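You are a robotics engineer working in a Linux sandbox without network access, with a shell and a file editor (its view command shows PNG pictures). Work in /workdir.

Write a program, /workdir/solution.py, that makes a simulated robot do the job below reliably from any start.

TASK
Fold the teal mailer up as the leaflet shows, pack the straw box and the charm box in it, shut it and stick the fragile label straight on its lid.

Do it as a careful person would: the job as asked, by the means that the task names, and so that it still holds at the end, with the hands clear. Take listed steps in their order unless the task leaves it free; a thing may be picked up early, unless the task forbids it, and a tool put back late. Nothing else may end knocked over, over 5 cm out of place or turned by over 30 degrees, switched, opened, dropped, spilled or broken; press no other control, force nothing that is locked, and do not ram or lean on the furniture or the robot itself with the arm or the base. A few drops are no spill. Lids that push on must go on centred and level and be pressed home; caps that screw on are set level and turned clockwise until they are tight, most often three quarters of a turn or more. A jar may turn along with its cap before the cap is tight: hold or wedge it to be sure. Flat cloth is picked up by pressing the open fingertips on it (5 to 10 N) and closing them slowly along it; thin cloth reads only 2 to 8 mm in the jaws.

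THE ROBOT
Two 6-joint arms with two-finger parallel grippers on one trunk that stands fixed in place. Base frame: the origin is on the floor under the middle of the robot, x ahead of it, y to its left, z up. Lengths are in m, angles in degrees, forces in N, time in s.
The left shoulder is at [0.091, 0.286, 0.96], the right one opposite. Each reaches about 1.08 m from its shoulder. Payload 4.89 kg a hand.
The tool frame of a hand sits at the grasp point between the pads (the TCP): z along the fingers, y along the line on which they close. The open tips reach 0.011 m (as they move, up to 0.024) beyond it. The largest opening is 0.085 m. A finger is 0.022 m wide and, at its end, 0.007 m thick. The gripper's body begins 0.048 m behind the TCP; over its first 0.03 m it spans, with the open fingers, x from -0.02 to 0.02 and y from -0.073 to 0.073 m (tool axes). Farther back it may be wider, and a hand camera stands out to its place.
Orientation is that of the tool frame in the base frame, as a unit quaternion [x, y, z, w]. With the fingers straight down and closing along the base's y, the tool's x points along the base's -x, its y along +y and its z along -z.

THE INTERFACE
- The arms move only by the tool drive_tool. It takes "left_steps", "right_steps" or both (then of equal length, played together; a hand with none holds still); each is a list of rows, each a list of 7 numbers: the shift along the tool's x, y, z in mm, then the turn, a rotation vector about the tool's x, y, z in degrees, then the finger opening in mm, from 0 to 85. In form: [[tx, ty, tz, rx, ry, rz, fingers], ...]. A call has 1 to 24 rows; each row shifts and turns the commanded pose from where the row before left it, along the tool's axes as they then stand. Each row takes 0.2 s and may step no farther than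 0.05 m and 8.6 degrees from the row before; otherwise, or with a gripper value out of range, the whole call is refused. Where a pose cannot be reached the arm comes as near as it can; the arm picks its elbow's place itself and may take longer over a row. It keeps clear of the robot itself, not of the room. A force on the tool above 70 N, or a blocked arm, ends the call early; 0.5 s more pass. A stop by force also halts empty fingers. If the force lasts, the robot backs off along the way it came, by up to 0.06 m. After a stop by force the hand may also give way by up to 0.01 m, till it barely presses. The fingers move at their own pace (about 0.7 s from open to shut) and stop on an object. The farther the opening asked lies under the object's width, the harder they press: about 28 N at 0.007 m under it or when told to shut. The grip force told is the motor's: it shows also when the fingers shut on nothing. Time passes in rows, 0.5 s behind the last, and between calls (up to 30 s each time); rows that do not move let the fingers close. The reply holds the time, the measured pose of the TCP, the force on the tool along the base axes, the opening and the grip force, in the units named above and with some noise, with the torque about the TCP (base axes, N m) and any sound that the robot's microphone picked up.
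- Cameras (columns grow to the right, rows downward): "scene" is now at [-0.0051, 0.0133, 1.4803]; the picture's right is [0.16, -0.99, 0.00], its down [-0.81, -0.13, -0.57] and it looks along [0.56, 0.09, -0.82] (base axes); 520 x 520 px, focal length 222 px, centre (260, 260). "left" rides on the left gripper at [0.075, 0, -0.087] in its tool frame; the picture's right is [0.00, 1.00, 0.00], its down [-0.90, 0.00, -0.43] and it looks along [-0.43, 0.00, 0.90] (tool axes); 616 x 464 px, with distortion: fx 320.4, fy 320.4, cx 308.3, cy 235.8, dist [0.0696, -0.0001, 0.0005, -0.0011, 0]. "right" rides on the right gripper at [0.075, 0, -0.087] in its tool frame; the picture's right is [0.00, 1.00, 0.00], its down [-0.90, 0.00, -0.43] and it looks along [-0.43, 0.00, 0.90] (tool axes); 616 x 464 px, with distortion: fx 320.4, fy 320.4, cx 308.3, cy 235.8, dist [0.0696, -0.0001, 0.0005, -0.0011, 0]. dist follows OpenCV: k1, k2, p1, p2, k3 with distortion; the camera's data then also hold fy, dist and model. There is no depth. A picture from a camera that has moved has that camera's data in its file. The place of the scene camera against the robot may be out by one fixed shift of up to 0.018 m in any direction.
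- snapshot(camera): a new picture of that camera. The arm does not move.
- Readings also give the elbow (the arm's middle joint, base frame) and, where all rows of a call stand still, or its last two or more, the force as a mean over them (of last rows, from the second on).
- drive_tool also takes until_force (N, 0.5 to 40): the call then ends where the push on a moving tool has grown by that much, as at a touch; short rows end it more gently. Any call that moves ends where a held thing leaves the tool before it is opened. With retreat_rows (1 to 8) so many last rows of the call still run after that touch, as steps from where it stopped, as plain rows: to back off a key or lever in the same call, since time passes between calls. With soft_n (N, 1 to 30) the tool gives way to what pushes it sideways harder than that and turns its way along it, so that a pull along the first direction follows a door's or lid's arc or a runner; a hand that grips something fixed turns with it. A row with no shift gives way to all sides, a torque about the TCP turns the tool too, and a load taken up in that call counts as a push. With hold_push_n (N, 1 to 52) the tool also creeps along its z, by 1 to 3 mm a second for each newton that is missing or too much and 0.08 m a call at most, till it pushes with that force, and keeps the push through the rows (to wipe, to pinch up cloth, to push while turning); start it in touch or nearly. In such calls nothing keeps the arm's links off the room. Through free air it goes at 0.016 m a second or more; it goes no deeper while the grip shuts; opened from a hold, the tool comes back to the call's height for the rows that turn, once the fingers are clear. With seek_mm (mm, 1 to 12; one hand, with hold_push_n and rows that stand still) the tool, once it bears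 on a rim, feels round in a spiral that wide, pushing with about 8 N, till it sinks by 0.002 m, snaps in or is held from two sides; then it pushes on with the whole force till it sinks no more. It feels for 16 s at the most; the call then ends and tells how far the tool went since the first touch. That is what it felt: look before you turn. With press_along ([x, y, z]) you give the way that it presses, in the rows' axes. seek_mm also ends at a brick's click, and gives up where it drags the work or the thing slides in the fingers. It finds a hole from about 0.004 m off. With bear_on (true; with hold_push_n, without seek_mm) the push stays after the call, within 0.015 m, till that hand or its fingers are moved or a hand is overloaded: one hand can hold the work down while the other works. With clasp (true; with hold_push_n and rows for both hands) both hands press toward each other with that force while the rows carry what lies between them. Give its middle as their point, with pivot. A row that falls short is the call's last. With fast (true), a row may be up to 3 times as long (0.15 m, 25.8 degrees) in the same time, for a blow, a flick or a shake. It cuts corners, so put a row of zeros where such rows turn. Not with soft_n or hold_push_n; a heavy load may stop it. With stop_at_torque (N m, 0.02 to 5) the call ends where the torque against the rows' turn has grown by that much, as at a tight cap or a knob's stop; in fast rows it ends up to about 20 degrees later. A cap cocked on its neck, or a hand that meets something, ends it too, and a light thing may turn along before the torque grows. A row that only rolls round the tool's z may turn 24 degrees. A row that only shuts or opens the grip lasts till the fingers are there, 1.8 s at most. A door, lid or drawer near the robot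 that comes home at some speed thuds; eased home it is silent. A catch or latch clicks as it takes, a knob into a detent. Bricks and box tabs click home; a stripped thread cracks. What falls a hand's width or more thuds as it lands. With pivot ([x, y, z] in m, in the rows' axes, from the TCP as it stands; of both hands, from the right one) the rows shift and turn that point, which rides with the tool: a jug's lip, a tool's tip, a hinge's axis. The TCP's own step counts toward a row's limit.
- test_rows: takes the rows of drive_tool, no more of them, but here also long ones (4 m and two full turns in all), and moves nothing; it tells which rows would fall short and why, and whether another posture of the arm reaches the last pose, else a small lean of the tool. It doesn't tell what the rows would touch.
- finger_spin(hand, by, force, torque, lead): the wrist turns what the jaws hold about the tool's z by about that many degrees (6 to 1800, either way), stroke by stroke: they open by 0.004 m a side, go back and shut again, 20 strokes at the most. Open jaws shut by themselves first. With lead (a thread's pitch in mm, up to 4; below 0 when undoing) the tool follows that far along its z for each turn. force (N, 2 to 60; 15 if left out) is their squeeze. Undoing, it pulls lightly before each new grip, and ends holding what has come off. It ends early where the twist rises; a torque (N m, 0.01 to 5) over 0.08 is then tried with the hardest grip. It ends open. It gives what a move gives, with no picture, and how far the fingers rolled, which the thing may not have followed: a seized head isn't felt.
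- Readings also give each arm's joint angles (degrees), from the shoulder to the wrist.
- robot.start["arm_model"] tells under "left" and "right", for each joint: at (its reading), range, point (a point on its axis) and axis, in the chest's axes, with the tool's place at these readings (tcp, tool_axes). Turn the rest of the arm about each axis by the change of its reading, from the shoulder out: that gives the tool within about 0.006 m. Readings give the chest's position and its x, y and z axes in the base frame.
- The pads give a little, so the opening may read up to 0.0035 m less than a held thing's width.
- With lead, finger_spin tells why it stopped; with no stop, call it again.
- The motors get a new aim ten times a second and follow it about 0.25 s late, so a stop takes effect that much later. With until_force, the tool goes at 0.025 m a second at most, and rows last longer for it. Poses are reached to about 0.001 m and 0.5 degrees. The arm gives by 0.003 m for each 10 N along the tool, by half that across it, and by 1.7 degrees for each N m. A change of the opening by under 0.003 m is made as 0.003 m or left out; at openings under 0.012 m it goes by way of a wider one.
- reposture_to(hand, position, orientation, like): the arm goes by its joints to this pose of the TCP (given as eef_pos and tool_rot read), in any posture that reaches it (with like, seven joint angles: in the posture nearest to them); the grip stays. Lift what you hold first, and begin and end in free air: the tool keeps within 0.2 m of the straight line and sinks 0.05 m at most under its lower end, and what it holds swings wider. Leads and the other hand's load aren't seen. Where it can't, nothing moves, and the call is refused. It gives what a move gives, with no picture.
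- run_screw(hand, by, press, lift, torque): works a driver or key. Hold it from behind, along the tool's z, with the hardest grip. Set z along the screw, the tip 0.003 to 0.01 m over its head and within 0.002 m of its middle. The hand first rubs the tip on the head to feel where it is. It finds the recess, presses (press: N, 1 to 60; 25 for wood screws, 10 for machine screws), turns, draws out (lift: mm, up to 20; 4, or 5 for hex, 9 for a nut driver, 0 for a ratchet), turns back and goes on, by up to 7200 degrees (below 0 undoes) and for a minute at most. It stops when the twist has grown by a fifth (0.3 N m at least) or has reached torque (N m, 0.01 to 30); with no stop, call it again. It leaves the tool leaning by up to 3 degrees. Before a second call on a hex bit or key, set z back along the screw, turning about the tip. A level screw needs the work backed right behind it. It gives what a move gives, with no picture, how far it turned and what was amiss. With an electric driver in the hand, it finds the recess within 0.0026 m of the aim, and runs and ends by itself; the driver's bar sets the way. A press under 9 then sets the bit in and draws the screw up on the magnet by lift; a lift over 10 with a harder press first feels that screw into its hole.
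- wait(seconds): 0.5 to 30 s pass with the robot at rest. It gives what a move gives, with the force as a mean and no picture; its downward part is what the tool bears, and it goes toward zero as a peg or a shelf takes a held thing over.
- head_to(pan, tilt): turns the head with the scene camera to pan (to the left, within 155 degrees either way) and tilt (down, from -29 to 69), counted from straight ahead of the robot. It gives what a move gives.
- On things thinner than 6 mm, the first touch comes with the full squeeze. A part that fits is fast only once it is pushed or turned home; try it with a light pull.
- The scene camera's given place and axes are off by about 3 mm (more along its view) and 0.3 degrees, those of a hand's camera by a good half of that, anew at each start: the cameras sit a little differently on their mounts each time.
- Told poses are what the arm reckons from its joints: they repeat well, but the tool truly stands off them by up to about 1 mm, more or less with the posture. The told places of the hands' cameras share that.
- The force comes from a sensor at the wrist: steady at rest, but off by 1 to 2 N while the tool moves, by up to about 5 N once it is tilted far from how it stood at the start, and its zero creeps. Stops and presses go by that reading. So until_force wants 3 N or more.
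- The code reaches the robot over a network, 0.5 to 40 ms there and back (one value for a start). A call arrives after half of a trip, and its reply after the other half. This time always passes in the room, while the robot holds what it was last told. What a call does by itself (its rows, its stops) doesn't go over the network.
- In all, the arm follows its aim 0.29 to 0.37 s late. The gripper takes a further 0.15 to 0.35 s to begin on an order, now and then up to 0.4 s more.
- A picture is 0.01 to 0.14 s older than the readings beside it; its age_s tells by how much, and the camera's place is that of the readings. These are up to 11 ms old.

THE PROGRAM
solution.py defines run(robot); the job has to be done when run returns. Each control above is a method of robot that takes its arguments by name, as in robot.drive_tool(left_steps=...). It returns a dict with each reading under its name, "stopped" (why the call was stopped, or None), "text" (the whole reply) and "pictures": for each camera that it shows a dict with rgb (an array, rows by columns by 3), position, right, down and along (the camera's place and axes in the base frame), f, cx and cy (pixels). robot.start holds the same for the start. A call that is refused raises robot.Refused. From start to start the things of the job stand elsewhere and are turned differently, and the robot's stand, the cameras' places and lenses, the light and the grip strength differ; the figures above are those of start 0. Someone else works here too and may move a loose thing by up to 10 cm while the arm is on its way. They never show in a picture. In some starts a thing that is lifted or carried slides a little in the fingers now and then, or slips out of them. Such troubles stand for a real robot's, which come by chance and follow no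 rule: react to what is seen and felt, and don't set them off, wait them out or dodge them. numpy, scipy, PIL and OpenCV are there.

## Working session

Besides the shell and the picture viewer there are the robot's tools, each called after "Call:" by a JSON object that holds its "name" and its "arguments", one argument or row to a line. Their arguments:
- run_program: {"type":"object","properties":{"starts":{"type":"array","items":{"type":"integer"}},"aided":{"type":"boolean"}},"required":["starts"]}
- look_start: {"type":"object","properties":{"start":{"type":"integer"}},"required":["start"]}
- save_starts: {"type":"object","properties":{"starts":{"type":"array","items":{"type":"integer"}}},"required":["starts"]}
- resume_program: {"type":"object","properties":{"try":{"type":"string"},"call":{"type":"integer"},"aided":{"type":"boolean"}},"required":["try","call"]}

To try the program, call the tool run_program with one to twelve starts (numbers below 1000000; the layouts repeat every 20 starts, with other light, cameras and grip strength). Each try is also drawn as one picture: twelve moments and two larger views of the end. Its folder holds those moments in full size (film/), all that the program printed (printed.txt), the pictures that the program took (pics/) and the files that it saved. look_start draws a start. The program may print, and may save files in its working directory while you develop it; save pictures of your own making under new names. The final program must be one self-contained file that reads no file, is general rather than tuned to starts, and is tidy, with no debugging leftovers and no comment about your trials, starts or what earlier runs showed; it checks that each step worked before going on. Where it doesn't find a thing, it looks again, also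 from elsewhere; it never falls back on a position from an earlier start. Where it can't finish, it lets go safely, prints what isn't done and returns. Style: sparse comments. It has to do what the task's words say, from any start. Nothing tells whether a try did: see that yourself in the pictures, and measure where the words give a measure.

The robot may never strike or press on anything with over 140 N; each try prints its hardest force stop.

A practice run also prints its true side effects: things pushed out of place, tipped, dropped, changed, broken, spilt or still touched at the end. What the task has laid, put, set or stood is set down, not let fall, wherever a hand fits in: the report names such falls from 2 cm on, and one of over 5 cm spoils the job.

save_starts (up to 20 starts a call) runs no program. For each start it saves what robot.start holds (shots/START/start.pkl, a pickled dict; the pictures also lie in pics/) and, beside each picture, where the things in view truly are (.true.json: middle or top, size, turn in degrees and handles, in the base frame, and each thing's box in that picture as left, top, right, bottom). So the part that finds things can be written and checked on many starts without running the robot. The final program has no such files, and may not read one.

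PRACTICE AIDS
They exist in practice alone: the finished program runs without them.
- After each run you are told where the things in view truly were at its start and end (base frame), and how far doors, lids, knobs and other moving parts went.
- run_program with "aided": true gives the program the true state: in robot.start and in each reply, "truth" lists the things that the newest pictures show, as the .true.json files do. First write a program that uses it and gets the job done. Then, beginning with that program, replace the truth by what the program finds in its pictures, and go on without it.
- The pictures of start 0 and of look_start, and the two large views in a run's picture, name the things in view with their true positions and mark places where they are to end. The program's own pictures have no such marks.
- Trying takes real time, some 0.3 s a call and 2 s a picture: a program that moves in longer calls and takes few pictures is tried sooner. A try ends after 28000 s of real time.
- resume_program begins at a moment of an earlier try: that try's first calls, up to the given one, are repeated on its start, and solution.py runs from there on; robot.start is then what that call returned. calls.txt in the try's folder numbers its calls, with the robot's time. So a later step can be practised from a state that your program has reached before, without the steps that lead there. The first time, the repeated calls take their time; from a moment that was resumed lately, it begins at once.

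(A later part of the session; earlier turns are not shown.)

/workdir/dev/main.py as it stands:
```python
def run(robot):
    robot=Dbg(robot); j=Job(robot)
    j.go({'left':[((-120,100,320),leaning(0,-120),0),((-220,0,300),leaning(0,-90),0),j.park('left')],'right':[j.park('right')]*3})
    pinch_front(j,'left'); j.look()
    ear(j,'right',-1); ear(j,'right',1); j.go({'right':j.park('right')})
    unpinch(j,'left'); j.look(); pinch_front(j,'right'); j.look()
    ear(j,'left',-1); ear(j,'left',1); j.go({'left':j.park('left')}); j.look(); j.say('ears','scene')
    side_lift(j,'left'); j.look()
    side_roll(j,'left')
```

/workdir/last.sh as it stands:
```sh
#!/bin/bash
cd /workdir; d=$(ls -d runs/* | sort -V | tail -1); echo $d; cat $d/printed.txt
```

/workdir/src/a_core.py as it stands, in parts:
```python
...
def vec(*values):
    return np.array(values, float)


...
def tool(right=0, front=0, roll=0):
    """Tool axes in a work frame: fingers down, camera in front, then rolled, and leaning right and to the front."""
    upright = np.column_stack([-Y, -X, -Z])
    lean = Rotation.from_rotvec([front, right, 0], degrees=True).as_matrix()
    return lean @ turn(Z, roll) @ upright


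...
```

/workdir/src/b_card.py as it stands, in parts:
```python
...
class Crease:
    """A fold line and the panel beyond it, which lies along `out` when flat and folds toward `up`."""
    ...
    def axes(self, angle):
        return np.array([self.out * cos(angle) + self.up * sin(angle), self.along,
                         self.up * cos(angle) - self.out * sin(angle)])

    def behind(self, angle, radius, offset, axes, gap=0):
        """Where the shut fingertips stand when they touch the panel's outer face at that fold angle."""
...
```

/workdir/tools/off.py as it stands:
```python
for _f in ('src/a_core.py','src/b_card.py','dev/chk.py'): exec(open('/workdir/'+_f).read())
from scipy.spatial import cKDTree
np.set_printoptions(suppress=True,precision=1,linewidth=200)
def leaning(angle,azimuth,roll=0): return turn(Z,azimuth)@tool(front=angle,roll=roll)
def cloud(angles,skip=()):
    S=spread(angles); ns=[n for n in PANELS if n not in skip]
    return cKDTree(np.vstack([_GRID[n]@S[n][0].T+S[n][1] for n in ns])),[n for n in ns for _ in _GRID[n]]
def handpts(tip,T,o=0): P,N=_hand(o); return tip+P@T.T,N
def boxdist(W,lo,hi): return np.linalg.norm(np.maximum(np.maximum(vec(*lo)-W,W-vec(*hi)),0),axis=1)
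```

Call:
{"name": "resume_program", "arguments": {
  "try": "025_start10",
  "call": 54,
  "aided": true
}}

```text
start 10: the program crashed; ended at 228 s after 45 calls; force stops 0; side effects: order box front is still touched; picture: runs/027_start10/film.png
truly, at the start (base frame, m): teal mailer middle [0.615, 0.034, 0.741], turned -86.0 degrees; straw box middle [0.575, 0.396, 0.749], turned -69.0 degrees; teal mailer inside top [0.619, 0.034, 0.743], turned -86.0 degrees; charm box middle [0.681, 0.387, 0.75], turned -96.0 degrees; fragile label middle [0.612, -0.296, 0.815], turned -103.0 degrees; teal mailer right front ear middle [0.528, -0.108, 0.741], turned to -0.0 degrees (shut 90.0, open 0.0); teal mailer right wall top middle [0.629, -0.142, 0.741], turned to 0.0 degrees (shut 90.0, open 0.0); teal mailer right outer wall middle [0.626, -0.107, 0.741], turned to 0.0 degrees (shut 90.0, open 0.0); teal mailer right inner wall middle [0.631, -0.178, 0.741], turned to 0.0 degrees (shut 90.0, open 0.0); label feeder middle [0.649, -0.305, 0.777], turned -103.0 degrees; teal mailer front wall middle [0.517, 0.026, 0.741], turned to 0.0 degrees (shut 90.0, open 0.0); teal mailer right back ear middle [0.723, -0.093, 0.741], turned to 0.0 degrees (shut 90.0, open 0.0); teal mailer left front ear middle [0.507, 0.161, 0.741], turned to -0.0 degrees (shut 90.0, open 0.0); teal mailer left inner wall middle [0.599, 0.246, 0.741], turned to 0.0 degrees (shut 90.0, open 0.0); teal mailer left wall top middle [0.602, 0.21, 0.741], turned to 0.0 degrees (shut 90.0, open 0.0); teal mailer left outer wall middle [0.604, 0.175, 0.741], turned to 0.0 degrees (shut 90.0, open 0.0)
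truly, at the end (base frame, m): teal mailer middle [0.517, 0.026, 0.742], turned -93.0 degrees; straw box middle [0.575, 0.396, 0.749], turned -69.0 degrees; teal mailer inside top [0.521, 0.026, 0.743], turned -93.0 degrees; charm box middle [0.681, 0.387, 0.75], turned -96.0 degrees; fragile label middle [0.612, -0.296, 0.815], turned -103.0 degrees; teal mailer front wall middle [0.449, 0.029, 0.774], turned to 87.9 degrees (shut 90.0, open 0.0); teal mailer right front ear middle [0.475, -0.075, 0.774], turned to 93.0 degrees (shut 90.0, open 0.0); teal mailer left inner wall middle [0.526, 0.238, 0.742], turned to -0.6 degrees (shut 90.0, open 0.0); teal mailer right back ear middle [0.555, -0.078, 0.778], turned to 95.4 degrees (shut 90.0, open 0.0); teal mailer right outer wall middle [0.511, -0.115, 0.742], turned to 0.2 degrees (shut 90.0, open 0.0); teal mailer left wall top middle [0.525, 0.203, 0.742], turned to -0.5 degrees (shut 90.0, open 0.0); teal mailer left front ear middle [0.484, 0.131, 0.774], turned to 93.1 degrees (shut 90.0, open 0.0); teal mailer left outer wall middle [0.523, 0.167, 0.742], turned to 0.5 degrees (shut 90.0, open 0.0); teal mailer right wall top middle [0.509, -0.151, 0.742], turned to 1.0 degrees (shut 90.0, open 0.0); teal mailer back wall middle [0.589, 0.023, 0.774], turned to 79.9 degrees (shut 90.0, open 0.0); teal mailer left back ear middle [0.564, 0.126, 0.777], turned to 96.4 degrees (shut 90.0, open 0.0)
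truly, parts that move: teal mailer right front ear turns from 90 (shut) to 0 (open) degrees: -0 at the start, -30.2 to 160.5 on the way, 93 at the end; teal mailer right wall top turns from 90 (shut) to 0 (open) degrees: 0 at the start, -0.6 to 1.1 on the way, 1 at the end; teal mailer right outer wall turns from 90 (shut) to 0 (open) degrees: 0 at the start, 0 to 0.2 on the way, 0.2 at the end; teal mailer right inner wall turns from 90 (shut) to 0 (open) degrees: 0 at the start, 0 to 1.2 on the way, 1.1 at the end; teal mailer front wall turns from 90 (shut) to 0 (open) degrees: 0 at the start, 0 to 90.2 on the way, 87.9 at the end; teal mailer right back ear turns from 90 (shut) to 0 (open) degrees: 0 at the start, -25.4 to 164 on the way, 95.4 at the end; teal mailer left front ear turns from 90 (shut) to 0 (open) degrees: -0 at the start, -30.2 to 159.9 on the way, 93.1 at the end; teal mailer left inner wall turns from 90 (shut) to 0 (open) degrees: 0 at the start, -0.6 to 0 on the way, -0.6 at the end
 lfe=-30 l=-1 rbe=96 rfe=93 riw=1 rlw=8 rwt=1
#26 beside | l[-126 -112   31] F[0.5 0.1 0.4] w0 r[ 46 -68  37] F[0.5 1.4 8.4] w3 | [518, 27, 742] -92 t0 bw=80 fw=88 lfe=-30 rbe=96 rfe=93 riw=1 rwt=1
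#27 ear 20 | l[-154  -71   31] F[ 0.3 -0.5  1. ] w0 r[ 46 -67  37] F[-2.   1.8 10.4] w3 | [518, 26, 742] -93 t0 bw=80 fw=88 lbe=-25 lfe=10 rbe=96 rfe=93 rwt=1
#29 ear peak | l[-63 -38  31] F[0.5 0.9 0.7] w0 r[ 46 -68  36] F[0.8 0.8 9. ] w3 | [517, 27, 742] -92 t0 bw=79 fw=88 lbe=-25 lfe=159 rbe=96 rfe=93 rwt=1
#31 ear free | l[-96   2 132] F[0.2 0.4 0.8] w0 r[ 46 -68  36] F[0.2 1.8 7.8] w3 | [517, 27, 742] -92 t0 bw=79 fw=88 lbe=-25 lfe=93 l=-1 rbe=96 rfe=93 rwt=1 tf=1
#32 beside | l[-123  125   17] F[0.1 0.7 0. ] w0 r[ 46 -68  36] F[-1.   2.3  5.9] w3 | [517, 27, 742] -92 t0 bw=79 fw=88 lbe=-25 rbe=96 rfe=93 rwt=1
#33 ear 20 | l[-159   71   17] F[-0.6  1.7 -0.1] w0 r[ 46 -68  36] F[-1.4  1.1 10.6] w3 | [517, 27, 742] -92 t0 fw=88 lbe=10 lfe=93 llw=1 rbe=96 rfe=93 rwt=1
#35 ear peak | l[-57  44  15] F[-0.5 -0.6  0.5] w0 r[ 46 -68  36] F[-0.   2.7  8.4] w3 | [517, 26, 742] -93 t0 bw=82 fw=88 lbe=165 lfe=93 llw=1 l=-1 rbe=96 rfe=93
#37 ear free | l[-87  -2 125] F[0.6 0.1 0.7] w0 r[ 46 -68  35] F[-2.   1.9  8. ] w3 | [517, 26, 742] -92 t0 bw=81 fw=88 lbe=96 lfe=93 llw=1 l=-1 rbe=95 rfe=93 rwt=1
#39 ears | l[-251  -40  170] F[ 0.3 -0.5  0.8] w0 r[ 45 -67  35] F[-2.3  1.6  8.4] w3 | [517, 26, 742] -93 t0 bw=80 fw=88 lbe=96 lfe=93 l=-1 rbe=95 rfe=93 riw=1 rlw=8 rwt=1
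#43 loaded dz -0.9 got 3.5 over 3.6 | l[-253  -52   -1] F[-5.7 -0.2  1.4] w0 r[ 46 -67  35] F[2.8 2.2 4.6] w3 | [518, 25, 742] -93 t0 bw=80 fw=88 lfe=93 rbe=95 rfe=93 riw=1 rwt=1
#45 pry 38 | l[-224  -52   79] F[0.3 0.8 0.3] w0 r[ 45 -67  35] F[-1.3  2.   4.2] w3 | [517, 26, 742] -93 t0 bw=80 fw=88 lbe=96 lfe=93 rbe=95 rfe=93 rwt=1
Traceback (most recent call last):
  File "solution.py", line 505, in run
    side_lift(j,'left'); j.look()
    ~~~~~~~~~^^^^^^^^^^
  File "solution.py", line 471, in side_lift
    s.pry(hand,cr,-53,9,angle=38,back=18)
    ~~~~~^^^^^^^^^^^^^^^^^^^^^^^^^^^^^^^^
  File "solution.py", line 369, in pry
    if np.linalg.norm(s.F(hand)-zero)<3: raise Failed('pry slipped')
                                         ^^^^^^^^^^^^^^^^^^^^^^^^^^^
<run_path>.Failed: pry slipped
```

```bash
cd /workdir && ./last.sh | cut -c1-230 | head -32
```

```text
runs/027_start10
#4 pinched | l[-46 -68  37] F[-1.4  0.8  1. ] w3 r[250 -40 170] F[ 0.3  0.6 -0.3] w0 | [516, 27, 742] -92 t0 bw=90 fw=88 lbe=-26 lfe=-30 l=1 rfe=-30
#5 pressed | l[-46 -67  37] F[-1.7 -0.6  8.1] w3 r[250 -40 170] F[-0.1  0.6 -0.6] w0 | [516, 27, 742] -92 t0 bw=90 fw=88 lbe=-26 lfe=-30 l=1 rfe=-30
#6 beside | l[-46 -68  37] F[-0.3 -1.1  9.8] w3 r[ 126 -112   30] F[-0.   0.3  1.4] w0 | [516, 27, 742] -92 t0 bw=90 fw=88 lfe=-30 l=1 rfe=-30
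#7 ear 20 | l[-46 -67  37] F[-3.7 -1.2 12.3] w3 r[153 -71  31] F[-0.6 -0.8  0.9] w0 | [517, 28, 742] -92 t0 bw=90 fw=88 lfe=-30 l=1 rbe=-25 rfe=10
#9 ear peak | l[-46 -68  37] F[-1.5 -1.   9.8] w3 r[ 62 -37  31] F[ 0.2  1.2 -0.3] w0 | [516, 27, 742] -92 t0 bw=90 fw=88 lfe=-30 l=1 rbe=-25 rfe=160
#11 ear free | l[-46 -68  37] F[-2.5 -0.3  8.9] w3 r[ 95   1 132] F[ 0.2  0.4 -0.6] w0 | [516, 27, 742] -92 t0 bw=90 fw=88 lfe=-30 l=1 rbe=-25 rfe=93 tf=1
   near 12 right (4, 'plug', 'tuck', 0, 52)
#12 beside | l[-46 -67  37] F[2.5 0.7 7.3] w3 r[122 125  18] F[-0.2  2.9  2.4] w0 | [517, 28, 742] -92 t0 bw=89 fw=88 lfe=-30 l=1 rbe=-25
#13 ear 20 | l[-46 -67  37] F[-1.2 -0.9  7.9] w3 r[159  72  17] F[-0.9  3.5  2.8] w0 | [517, 27, 742] -92 t0 bw=89 fw=88 lfe=-30 rbe=9 rfe=93
#15 ear peak | l[-46 -67  36] F[-2.3  0.8  6.7] w3 r[57 44 16] F[-0.8 -0.   2.3] w0 | [518, 28, 742] -92 t0 bw=81 fw=88 lfe=-30 l=-1 rbe=164 rfe=93 rlw=8 rwt=1
#17 ear free | l[-46 -67  37] F[-1.6  0.   7.3] w3 r[ 87  -2 125] F[-0.4  0.7  1.8] w0 | [517, 28, 742] -92 t0 bw=81 fw=88 lfe=-30 l=-1 rbe=96 rfe=93 rlw=8 tf=1
#24 pinched | l[-251  -41  170] F[0.9 0.8 0.6] w0 r[ 46 -67  37] F[-1.3  2.5  2.1] w3 | [517, 27, 742] -92 t0 bw=81 fw=88 lfe=-30 l=-1 rbe=96 rfe=93 riw=1 rlw=8 rwt=1
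#25 pressed | l[-251  -41  170] F[1.  0.8 0.7] w0 r[ 46 -67  37] F[0.4 2.  7.3] w3 | [517, 27, 742] -92 t0 bw=81 fw=88 lfe=-30 l=-1 rbe=96 rfe=93 riw=1 rlw=8 rwt=1
#26 beside | l[-126 -112   31] F[0.5 0.1 0.4] w0 r[ 46 -68  37] F[0.5 1.4 8.4] w3 | [518, 27, 742] -92 t0 bw=80 fw=88 lfe=-30 rbe=96 rfe=93 riw=1 rwt=1
#27 ear 20 | l[-154  -71   31] F[ 0.3 -0.5  1. ] w0 r[ 46 -67  37] F[-2.   1.8 10.4] w3 | [518, 26, 742] -93 t0 bw=80 fw=88 lbe=-25 lfe=10 rbe=96 rfe=93 rwt=1
#29 ear peak | l[-63 -38  31] F[0.5 0.9 0.7] w0 r[ 46 -68  36] F[0.8 0.8 9. ] w3 | [517, 27, 742] -92 t0 bw=79 fw=88 lbe=-25 lfe=159 rbe=96 rfe=93 rwt=1
#31 ear free | l[-96   2 132] F[0.2 0.4 0.8] w0 r[ 46 -68  36] F[0.2 1.8 7.8] w3 | [517, 27, 742] -92 t0 bw=79 fw=88 lbe=-25 lfe=93 l=-1 rbe=96 rfe=93 rwt=1 tf=1
#32 beside | l[-123  125   17] F[0.1 0.7 0. ] w0 r[ 46 -68  36] F[-1.   2.3  5.9] w3 | [517, 27, 742] -92 t0 bw=79 fw=88 lbe=-25 rbe=96 rfe=93 rwt=1
#33 ear 20 | l[-159   71   17] F[-0.6  1.7 -0.1] w0 r[ 46 -68  36] F[-1.4  1.1 10.6] w3 | [517, 27, 742] -92 t0 fw=88 lbe=10 lfe=93 llw=1 rbe=96 rfe=93 rwt=1
#35 ear peak | l[-57  44  15] F[-0.5 -0.6  0.5] w0 r[ 46 -68  36] F[-0.   2.7  8.4] w3 | [517, 26, 742] -93 t0 bw=82 fw=88 lbe=165 lfe=93 llw=1 l=-1 rbe=96 rfe=93
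#37 ear free | l[-87  -2 125] F[0.6 0.1 0.7] w0 r[ 46 -68  35] F[-2.   1.9  8. ] w3 | [517, 26, 742] -92 t0 bw=81 fw=88 lbe=96 lfe=93 llw=1 l=-1 rbe=95 rfe=93 rwt=1
#39 ears | l[-251  -40  170] F[ 0.3 -0.5  0.8] w0 r[ 45 -67  35] F[-2.3  1.6  8.4] w3 | [517, 26, 742] -93 t0 bw=80 fw=88 lbe=96 lfe=93 l=-1 rbe=95 rfe=93 riw=1 rlw=8 rwt=1
#43 loaded dz -0.9 got 3.5 over 3.6 | l[-253  -52   -1] F[-5.7 -0.2  1.4] w0 r[ 46 -67  35] F[2.8 2.2 4.6] w3 | [518, 25, 742] -93 t0 bw=80 fw=88 lfe=93 rbe=95 rfe=93 riw=1 rwt=1
#45 pry 38 | l[-224  -52   79] F[0.3 0.8 0.3] w0 r[ 45 -67  35] F[-1.3  2.   4.2] w3 | [517, 26, 742] -93 t0 bw=80 fw=88 lbe=96 lfe=93 rbe=95 rfe=93 rwt=1
Traceback (most recent call last):
  File "solution.py", line 505, in run
    side_lift(j,'left'); j.look()
```

```bash
cd /workdir && cat > /tmp/e.py <<'E'
exec(open('tools/off.py').read())
def keyed(keys,step):
    keys=np.array(keys,float); out=[keys[0]]
    for a,b in zip(keys,keys[1:]): out+=list(np.linspace(a,b,int(np.ceil((abs(b-a)/step).max()))+1)[1:])
    return out
cr=Crease(vec(104.8,66.5,1.5),X,63,70,-Y)
for keys in ([(-42,52,16,35,0),(0,52,15,35,0),(30,52,16,30,10),(90,48,26,15,15),(125,50,24,5,18),(168,52,14,0,20)],
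             [(-42,52,16,35,0),(0,52,15,38,0),(30,52,16,36,14),(60,52,20,28,24),(90,50,25,18,24),(125,50,22,8,22),(168,52,13,0,22)]):
  print()
  for a,r,h,l,f in keyed(keys,(10,9,9,7,7)):
    out=[]
    for bw in (82,93):
        C,names=cloud({'front':88,'back':bw,'right back ear':max(a,-26),'right front ear':95},skip=('right back ear',))
        T=tool(right=l,front=f); tip=cr.behind(a,r,h,T); W,N=handpts(tip,T); d,ix=C.query(W); k=d.argmin()
        out.append((round(d[k]-1.5),N[k],names[ix[k]]))
    q=(W-cr.base)@cr.axes(a).T; on=(q[:,0]<63)&(q[:,0]>0)&(q[:,1]<np.interp(q[:,0],[0,38,63],[63,61,47]))
    print(round(a),out,'feeder',round(boxdist(W,(272,45,0),(500,300,80)).min()),'ear',round(-q[on,2].max()-1.5) if on.any() else 99)
E
python3 /tmp/e.py; sed -n 36,46p runs/027_start10/calls.txt; grep -n . runs/027_start10/calls.txt | sed -n '90,95p'
```

```text
-42 [(13, 'link112', 'right wing'), (25, 'cam', 'right wing')] feeder 44 ear 2
-34 [(14, 'link90', 'right wing'), (32, 'link112', 'right wing')] feeder 34 ear 2
-25 [(6, 'link90', 'right wing'), (29, 'link90', 'right wing')] feeder 26 ear 0
-17 [(1, 'link90', 'right wing'), (21, 'link84', 'right wing')] feeder 20 ear 0
-8 [(8, 'link84', 'right wing'), (13, 'link84', 'right wing')] feeder 15 ear 0
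0 [(8, 'link84', 'right wing'), (5, 'link90', 'right wing')] feeder 13 ear 0
10 [(4, 'link84', 'right wing'), (8, 'link90', 'right wing')] feeder 12 ear 1
20 [(17, 'link78', 'right wing'), (3, 'link90', 'right wing')] feeder 13 ear 1
30 [(29, 'link24', 'right top'), (8, 'link78', 'right wing')] feeder 16 ear 21
40 [(31, 'link24', 'right outer'), (16, 'link90', 'right wing')] feeder 22 ear 19
50 [(29, 'plug', 'right wing'), (21, 'link84', 'right wing')] feeder 31 ear 18
60 [(27, 'plug', 'right wing'), (13, 'plug', 'right wing')] feeder 43 ear 15
70 [(31, 'plug', 'right wing'), (5, 'plug', 'right wing')] feeder 56 ear 12
80 [(23, 'link30', 'right front ear'), (10, 'plug', 'right wing')] feeder 71 ear 9
90 [(12, 'link24', 'right front ear'), (12, 'link24', 'right front ear')] feeder 84 ear 6
99 [(5, 'link24', 'right front ear'), (5, 'link24', 'right front ear')] feeder 95 ear 5
108 [(3, 'link30', 'right front ear'), (3, 'link30', 'right front ear')] feeder 105 ear 5
116 [(3, 'link30', 'right front ear'), (3, 'link30', 'right front ear')] feeder 115 ear 5
125 [(2, 'link30', 'right front ear'), (2, 'link30', 'right front ear')] feeder 125 ear 5
134 [(5, 'link36', 'right front ear'), (5, 'link36', 'right front ear')] feeder 132 ear 5
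142 [(7, 'link42', 'right front ear'), (7, 'link42', 'right front ear')] feeder 139 ear 6
151 [(11, 'link48', 'right front ear'), (11, 'plug', 'lid')] feeder 145 ear 6
159 [(16, 'link54', 'right front ear'), (6, 'plug', 'lid')] feeder 151 ear 7
168 [(17, 'cam', 'front'), (1, 'plug', 'lid')] feeder 156 ear 7

-42 [(13, 'link112', 'right wing'), (25, 'cam', 'right wing')] feeder 44 ear 2
-34 [(14, 'link90', 'right wing'), (33, 'link112', 'right wing')] feeder 33 ear 1
-25 [(7, 'link90', 'right wing'), (30, 'link78', 'right wing')] feeder 25 ear 1
-17 [(0, 'link90', 'right wing'), (21, 'link84', 'right wing')] feeder 19 ear 0
-8 [(9, 'link84', 'right wing'), (13, 'link84', 'right wing')] feeder 14 ear 0
0 [(10, 'link84', 'right wing'), (7, 'link84', 'right wing')] feeder 11 ear 0
10 [(8, 'link84', 'right wing'), (12, 'link84', 'right wing')] feeder 9 ear 1
20 [(23, 'link84', 'right wing'), (5, 'link84', 'right wing')] feeder 10 ear 21
30 [(26, 'link24', 'right top'), (16, 'link84', 'right wing')] feeder 11 ear 20
40 [(27, 'link24', 'right outer'), (27, 'link24', 'right outer')] feeder 18 ear 19
50 [(29, 'link24', 'right outer'), (29, 'link24', 'right outer')] feeder 31 ear 18
60 [(30, 'link24', 'right outer'), (30, 'link24', 'right outer')] feeder 46 ear 16
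70 [(28, 'link48', 'right front ear'), (28, 'link48', 'right front ear')] feeder 60 ear 13
80 [(18, 'link48', 'right front ear'), (18, 'link48', 'right front ear')] feeder 73 ear 10
90 [(8, 'link42', 'right front ear'), (8, 'link42', 'right front ear')] feeder 86 ear 7
99 [(3, 'link30', 'right front ear'), (3, 'link30', 'right front ear')] feeder 96 ear 6
108 [(0, 'link30', 'right front ear'), (0, 'link30', 'right front ear')] feeder 104 ear 6
116 [(0, 'link30', 'right front ear'), (0, 'link30', 'right front ear')] feeder 113 ear 6
125 [(2, 'link36', 'right front ear'), (2, 'link36', 'right front ear')] feeder 122 ear 6
134 [(2, 'link36', 'right front ear'), (2, 'link36', 'right front ear')] feeder 129 ear 7
142 [(4, 'link42', 'right front ear'), (4, 'link42', 'right front ear')] feeder 137 ear 7
151 [(8, 'link48', 'right front ear'), (8, 'link48', 'right front ear')] feeder 144 ear 7
159 [(13, 'link54', 'right front ear'), (10, 'plug', 'lid')] feeder 150 ear 8
168 [(13, 'cam', 'front'), (4, 'plug', 'lid')] feeder 156 ear 8
36 84.0 s wait
37 86.3 s drive_tool
38 86.3 s snapshot
39 86.4 s snapshot
40 88.3 s drive_tool
41 91.5 s drive_tool
42 93.2 s drive_tool
43 94.5 s drive_tool
44 96.1 s drive_tool
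45 100.7 s drive_tool
46 103.8 s drive_tool
90:90 213.1 s drive_tool
91:91 213.1 s snapshot
92:92 215.3 s drive_tool
93:93 215.3 s snapshot
94:94 217.7 s drive_tool
95:95 218.7 s drive_tool
```

```bash
cd /workdir && cat b.sh && cat src/a_core.py
```

```text
#!/bin/bash
./build.sh src/a_core.py src/b_card.py dev/dbg.py dev/chk.py dev/job.py dev/steps.py dev/main.py
"""Folds the teal mailer, packs both boxes, shuts it and labels it. Lengths are in mm, angles in degrees."""
import cv2
import numpy as np
from scipy import ndimage
from scipy.optimize import least_squares
from scipy.spatial.transform import Rotation

HANDS = ("left", "right")
SIGN = {"left": -1, "right": 1}
OTHER = {"left": "right", "right": "left"}
X, Y, Z = np.eye(3)


class Failed(Exception):
    pass


def vec(*values):
    return np.array(values, float)


def unit(v):
    return np.asarray(v, float) / np.linalg.norm(v)


def sin(angle):
    return np.sin(np.radians(angle))


def cos(angle):
    return np.cos(np.radians(angle))


def wrap(angle, period=360):
    return (angle + period / 2) % period - period / 2


def turn(axis, angle):
    return Rotation.from_rotvec(unit(axis) * angle, degrees=True).as_matrix()


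def tool(right=0, front=0, roll=0):
    """Tool axes in a work frame: fingers down, camera in front, then rolled, and leaning right and to the front."""
    upright = np.column_stack([-Y, -X, -Z])
    lean = Rotation.from_rotvec([front, right, 0], degrees=True).as_matrix()
    return lean @ turn(Z, roll) @ upright


def tip_length(opening):
    """How far the fingertips reach beyond the TCP."""
    return np.sqrt(57.5 ** 2 - (opening / 2 - 5.7) ** 2) - 33


class Frame:
    """Upright work frame on the table: x to the right, y away from the robot when yaw is -90."""

    def __init__(self, origin, yaw):
        self.origin = np.array(origin, float)
        self.yaw = float(yaw)
        self.axes = turn(Z, yaw)

    def world(self, point):
        return self.origin + np.asarray(point, float) @ self.axes.T

    def local(self, point):
        return (np.asarray(point, float) - self.origin) @ self.axes

    def pose(self, point, axes, opening=0, contact=(0, 0, 0)):
        """Hand pose that puts `contact` (tool axes, from between the fingertips) on `point`."""
        rot = self.axes @ axes
        return self.world(point) - rot @ (vec(*contact) + tip_length(opening) * Z), rot, opening


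class Rig:
    """Keeps the commanded poses and turns waypoints into rows."""

    def __init__(self, robot):
        self.robot = robot
        self.reply = robot.start
        self.short = False
        self.aim = {h: (*self.pose(h), min(85.0, self.opening(h))) for h in HANDS}

    def pose(self, hand):
        return 1000 * vec(*self.reply[hand + "_eef_pos"]), Rotation.from_quat(self.reply[hand + "_tool_rot"]).as_matrix()

    def opening(self, hand):
        return 1000 * self.reply[hand + "_gripper_width"]

    def force(self, hand):
        return vec(*self.reply[hand + "_ft_force"])

    def tip(self, hand):
        place, rot = self.pose(hand)
        return place + rot[:, 2] * tip_length(self.opening(hand))

    def wait(self, seconds=0.5):
        self.reply = self.robot.wait(seconds=seconds)

    def picture(self, camera):
        return self.robot.snapshot(camera=camera)["pictures"][camera]

    def _steps(self, paths, step, twist):
        steps = {h: [self.aim[h]] for h in paths}
        for legs in zip(*paths.values()):
            spans, count = {}, 1
            for hand, (place, rot, opening) in zip(paths, legs):
                start, start_rot, _ = steps[hand][-1]
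                swing = Rotation.from_matrix(start_rot.T @ rot).as_rotvec()
                spans[hand] = start, start_rot, place - start, swing, opening
                count = max(count, np.linalg.norm(place - start) / step, np.degrees(np.linalg.norm(swing)) / twist)
            count = int(np.ceil(count - 1e-6))
            for hand, (start, start_rot, shift, swing, opening) in spans.items():
                for part in np.arange(1, count + 1) / count:
                    rot = start_rot @ Rotation.from_rotvec(swing * part).as_matrix()
                    steps[hand].append((start + shift * part, rot, opening))
        return steps

    @staticmethod
    def _rows(steps):
        return [[*map(float, ra.T @ (pb - pa)), *map(float, Rotation.from_matrix(ra.T @ rb).as_rotvec(degrees=True)),
                 float(opening)] for (pa, ra, _), (pb, rb, opening) in zip(steps, steps[1:])]

    def move(self, paths, step=40, twist=8, **options):
        """Drives each hand through its pose or list of poses; tells whether the way was gone to its end."""
        paths = {h: p if isinstance(p, list) else [p] for h, p in paths.items()}
        steps = self._steps(paths, step, twist)
        count = len(next(iter(steps.values()))) - 1
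        for first in range(0, count, 24):
            part = {h: s[first:first + 25] for h, s in steps.items()}
            self.reply = self.robot.drive_tool(**{h + "_steps": self._rows(s) for h, s in part.items()}, **options)
            self.aim.update({h: s[-1] for h, s in part.items()})
            stopped = self.reply["stopped"]
            short = [h for h in paths if h + " hand out of reach" in self.reply["text"]]
            for hand in HANDS if stopped else paths if "hold_push_n" in options else short:
                self.aim[hand] = (*self.pose(hand), self.aim[hand][2])
            self.short = bool(short)
            if stopped or short:
                return False
        return True

    def shifted(self, hand, shift, opening=None):
        place, rot, now = self.aim[hand]
        return place + shift, rot, now if opening is None else opening

    def grip(self, hand, opening):
        self.move({hand: self.shifted(hand, 0 * Z, opening)})
```

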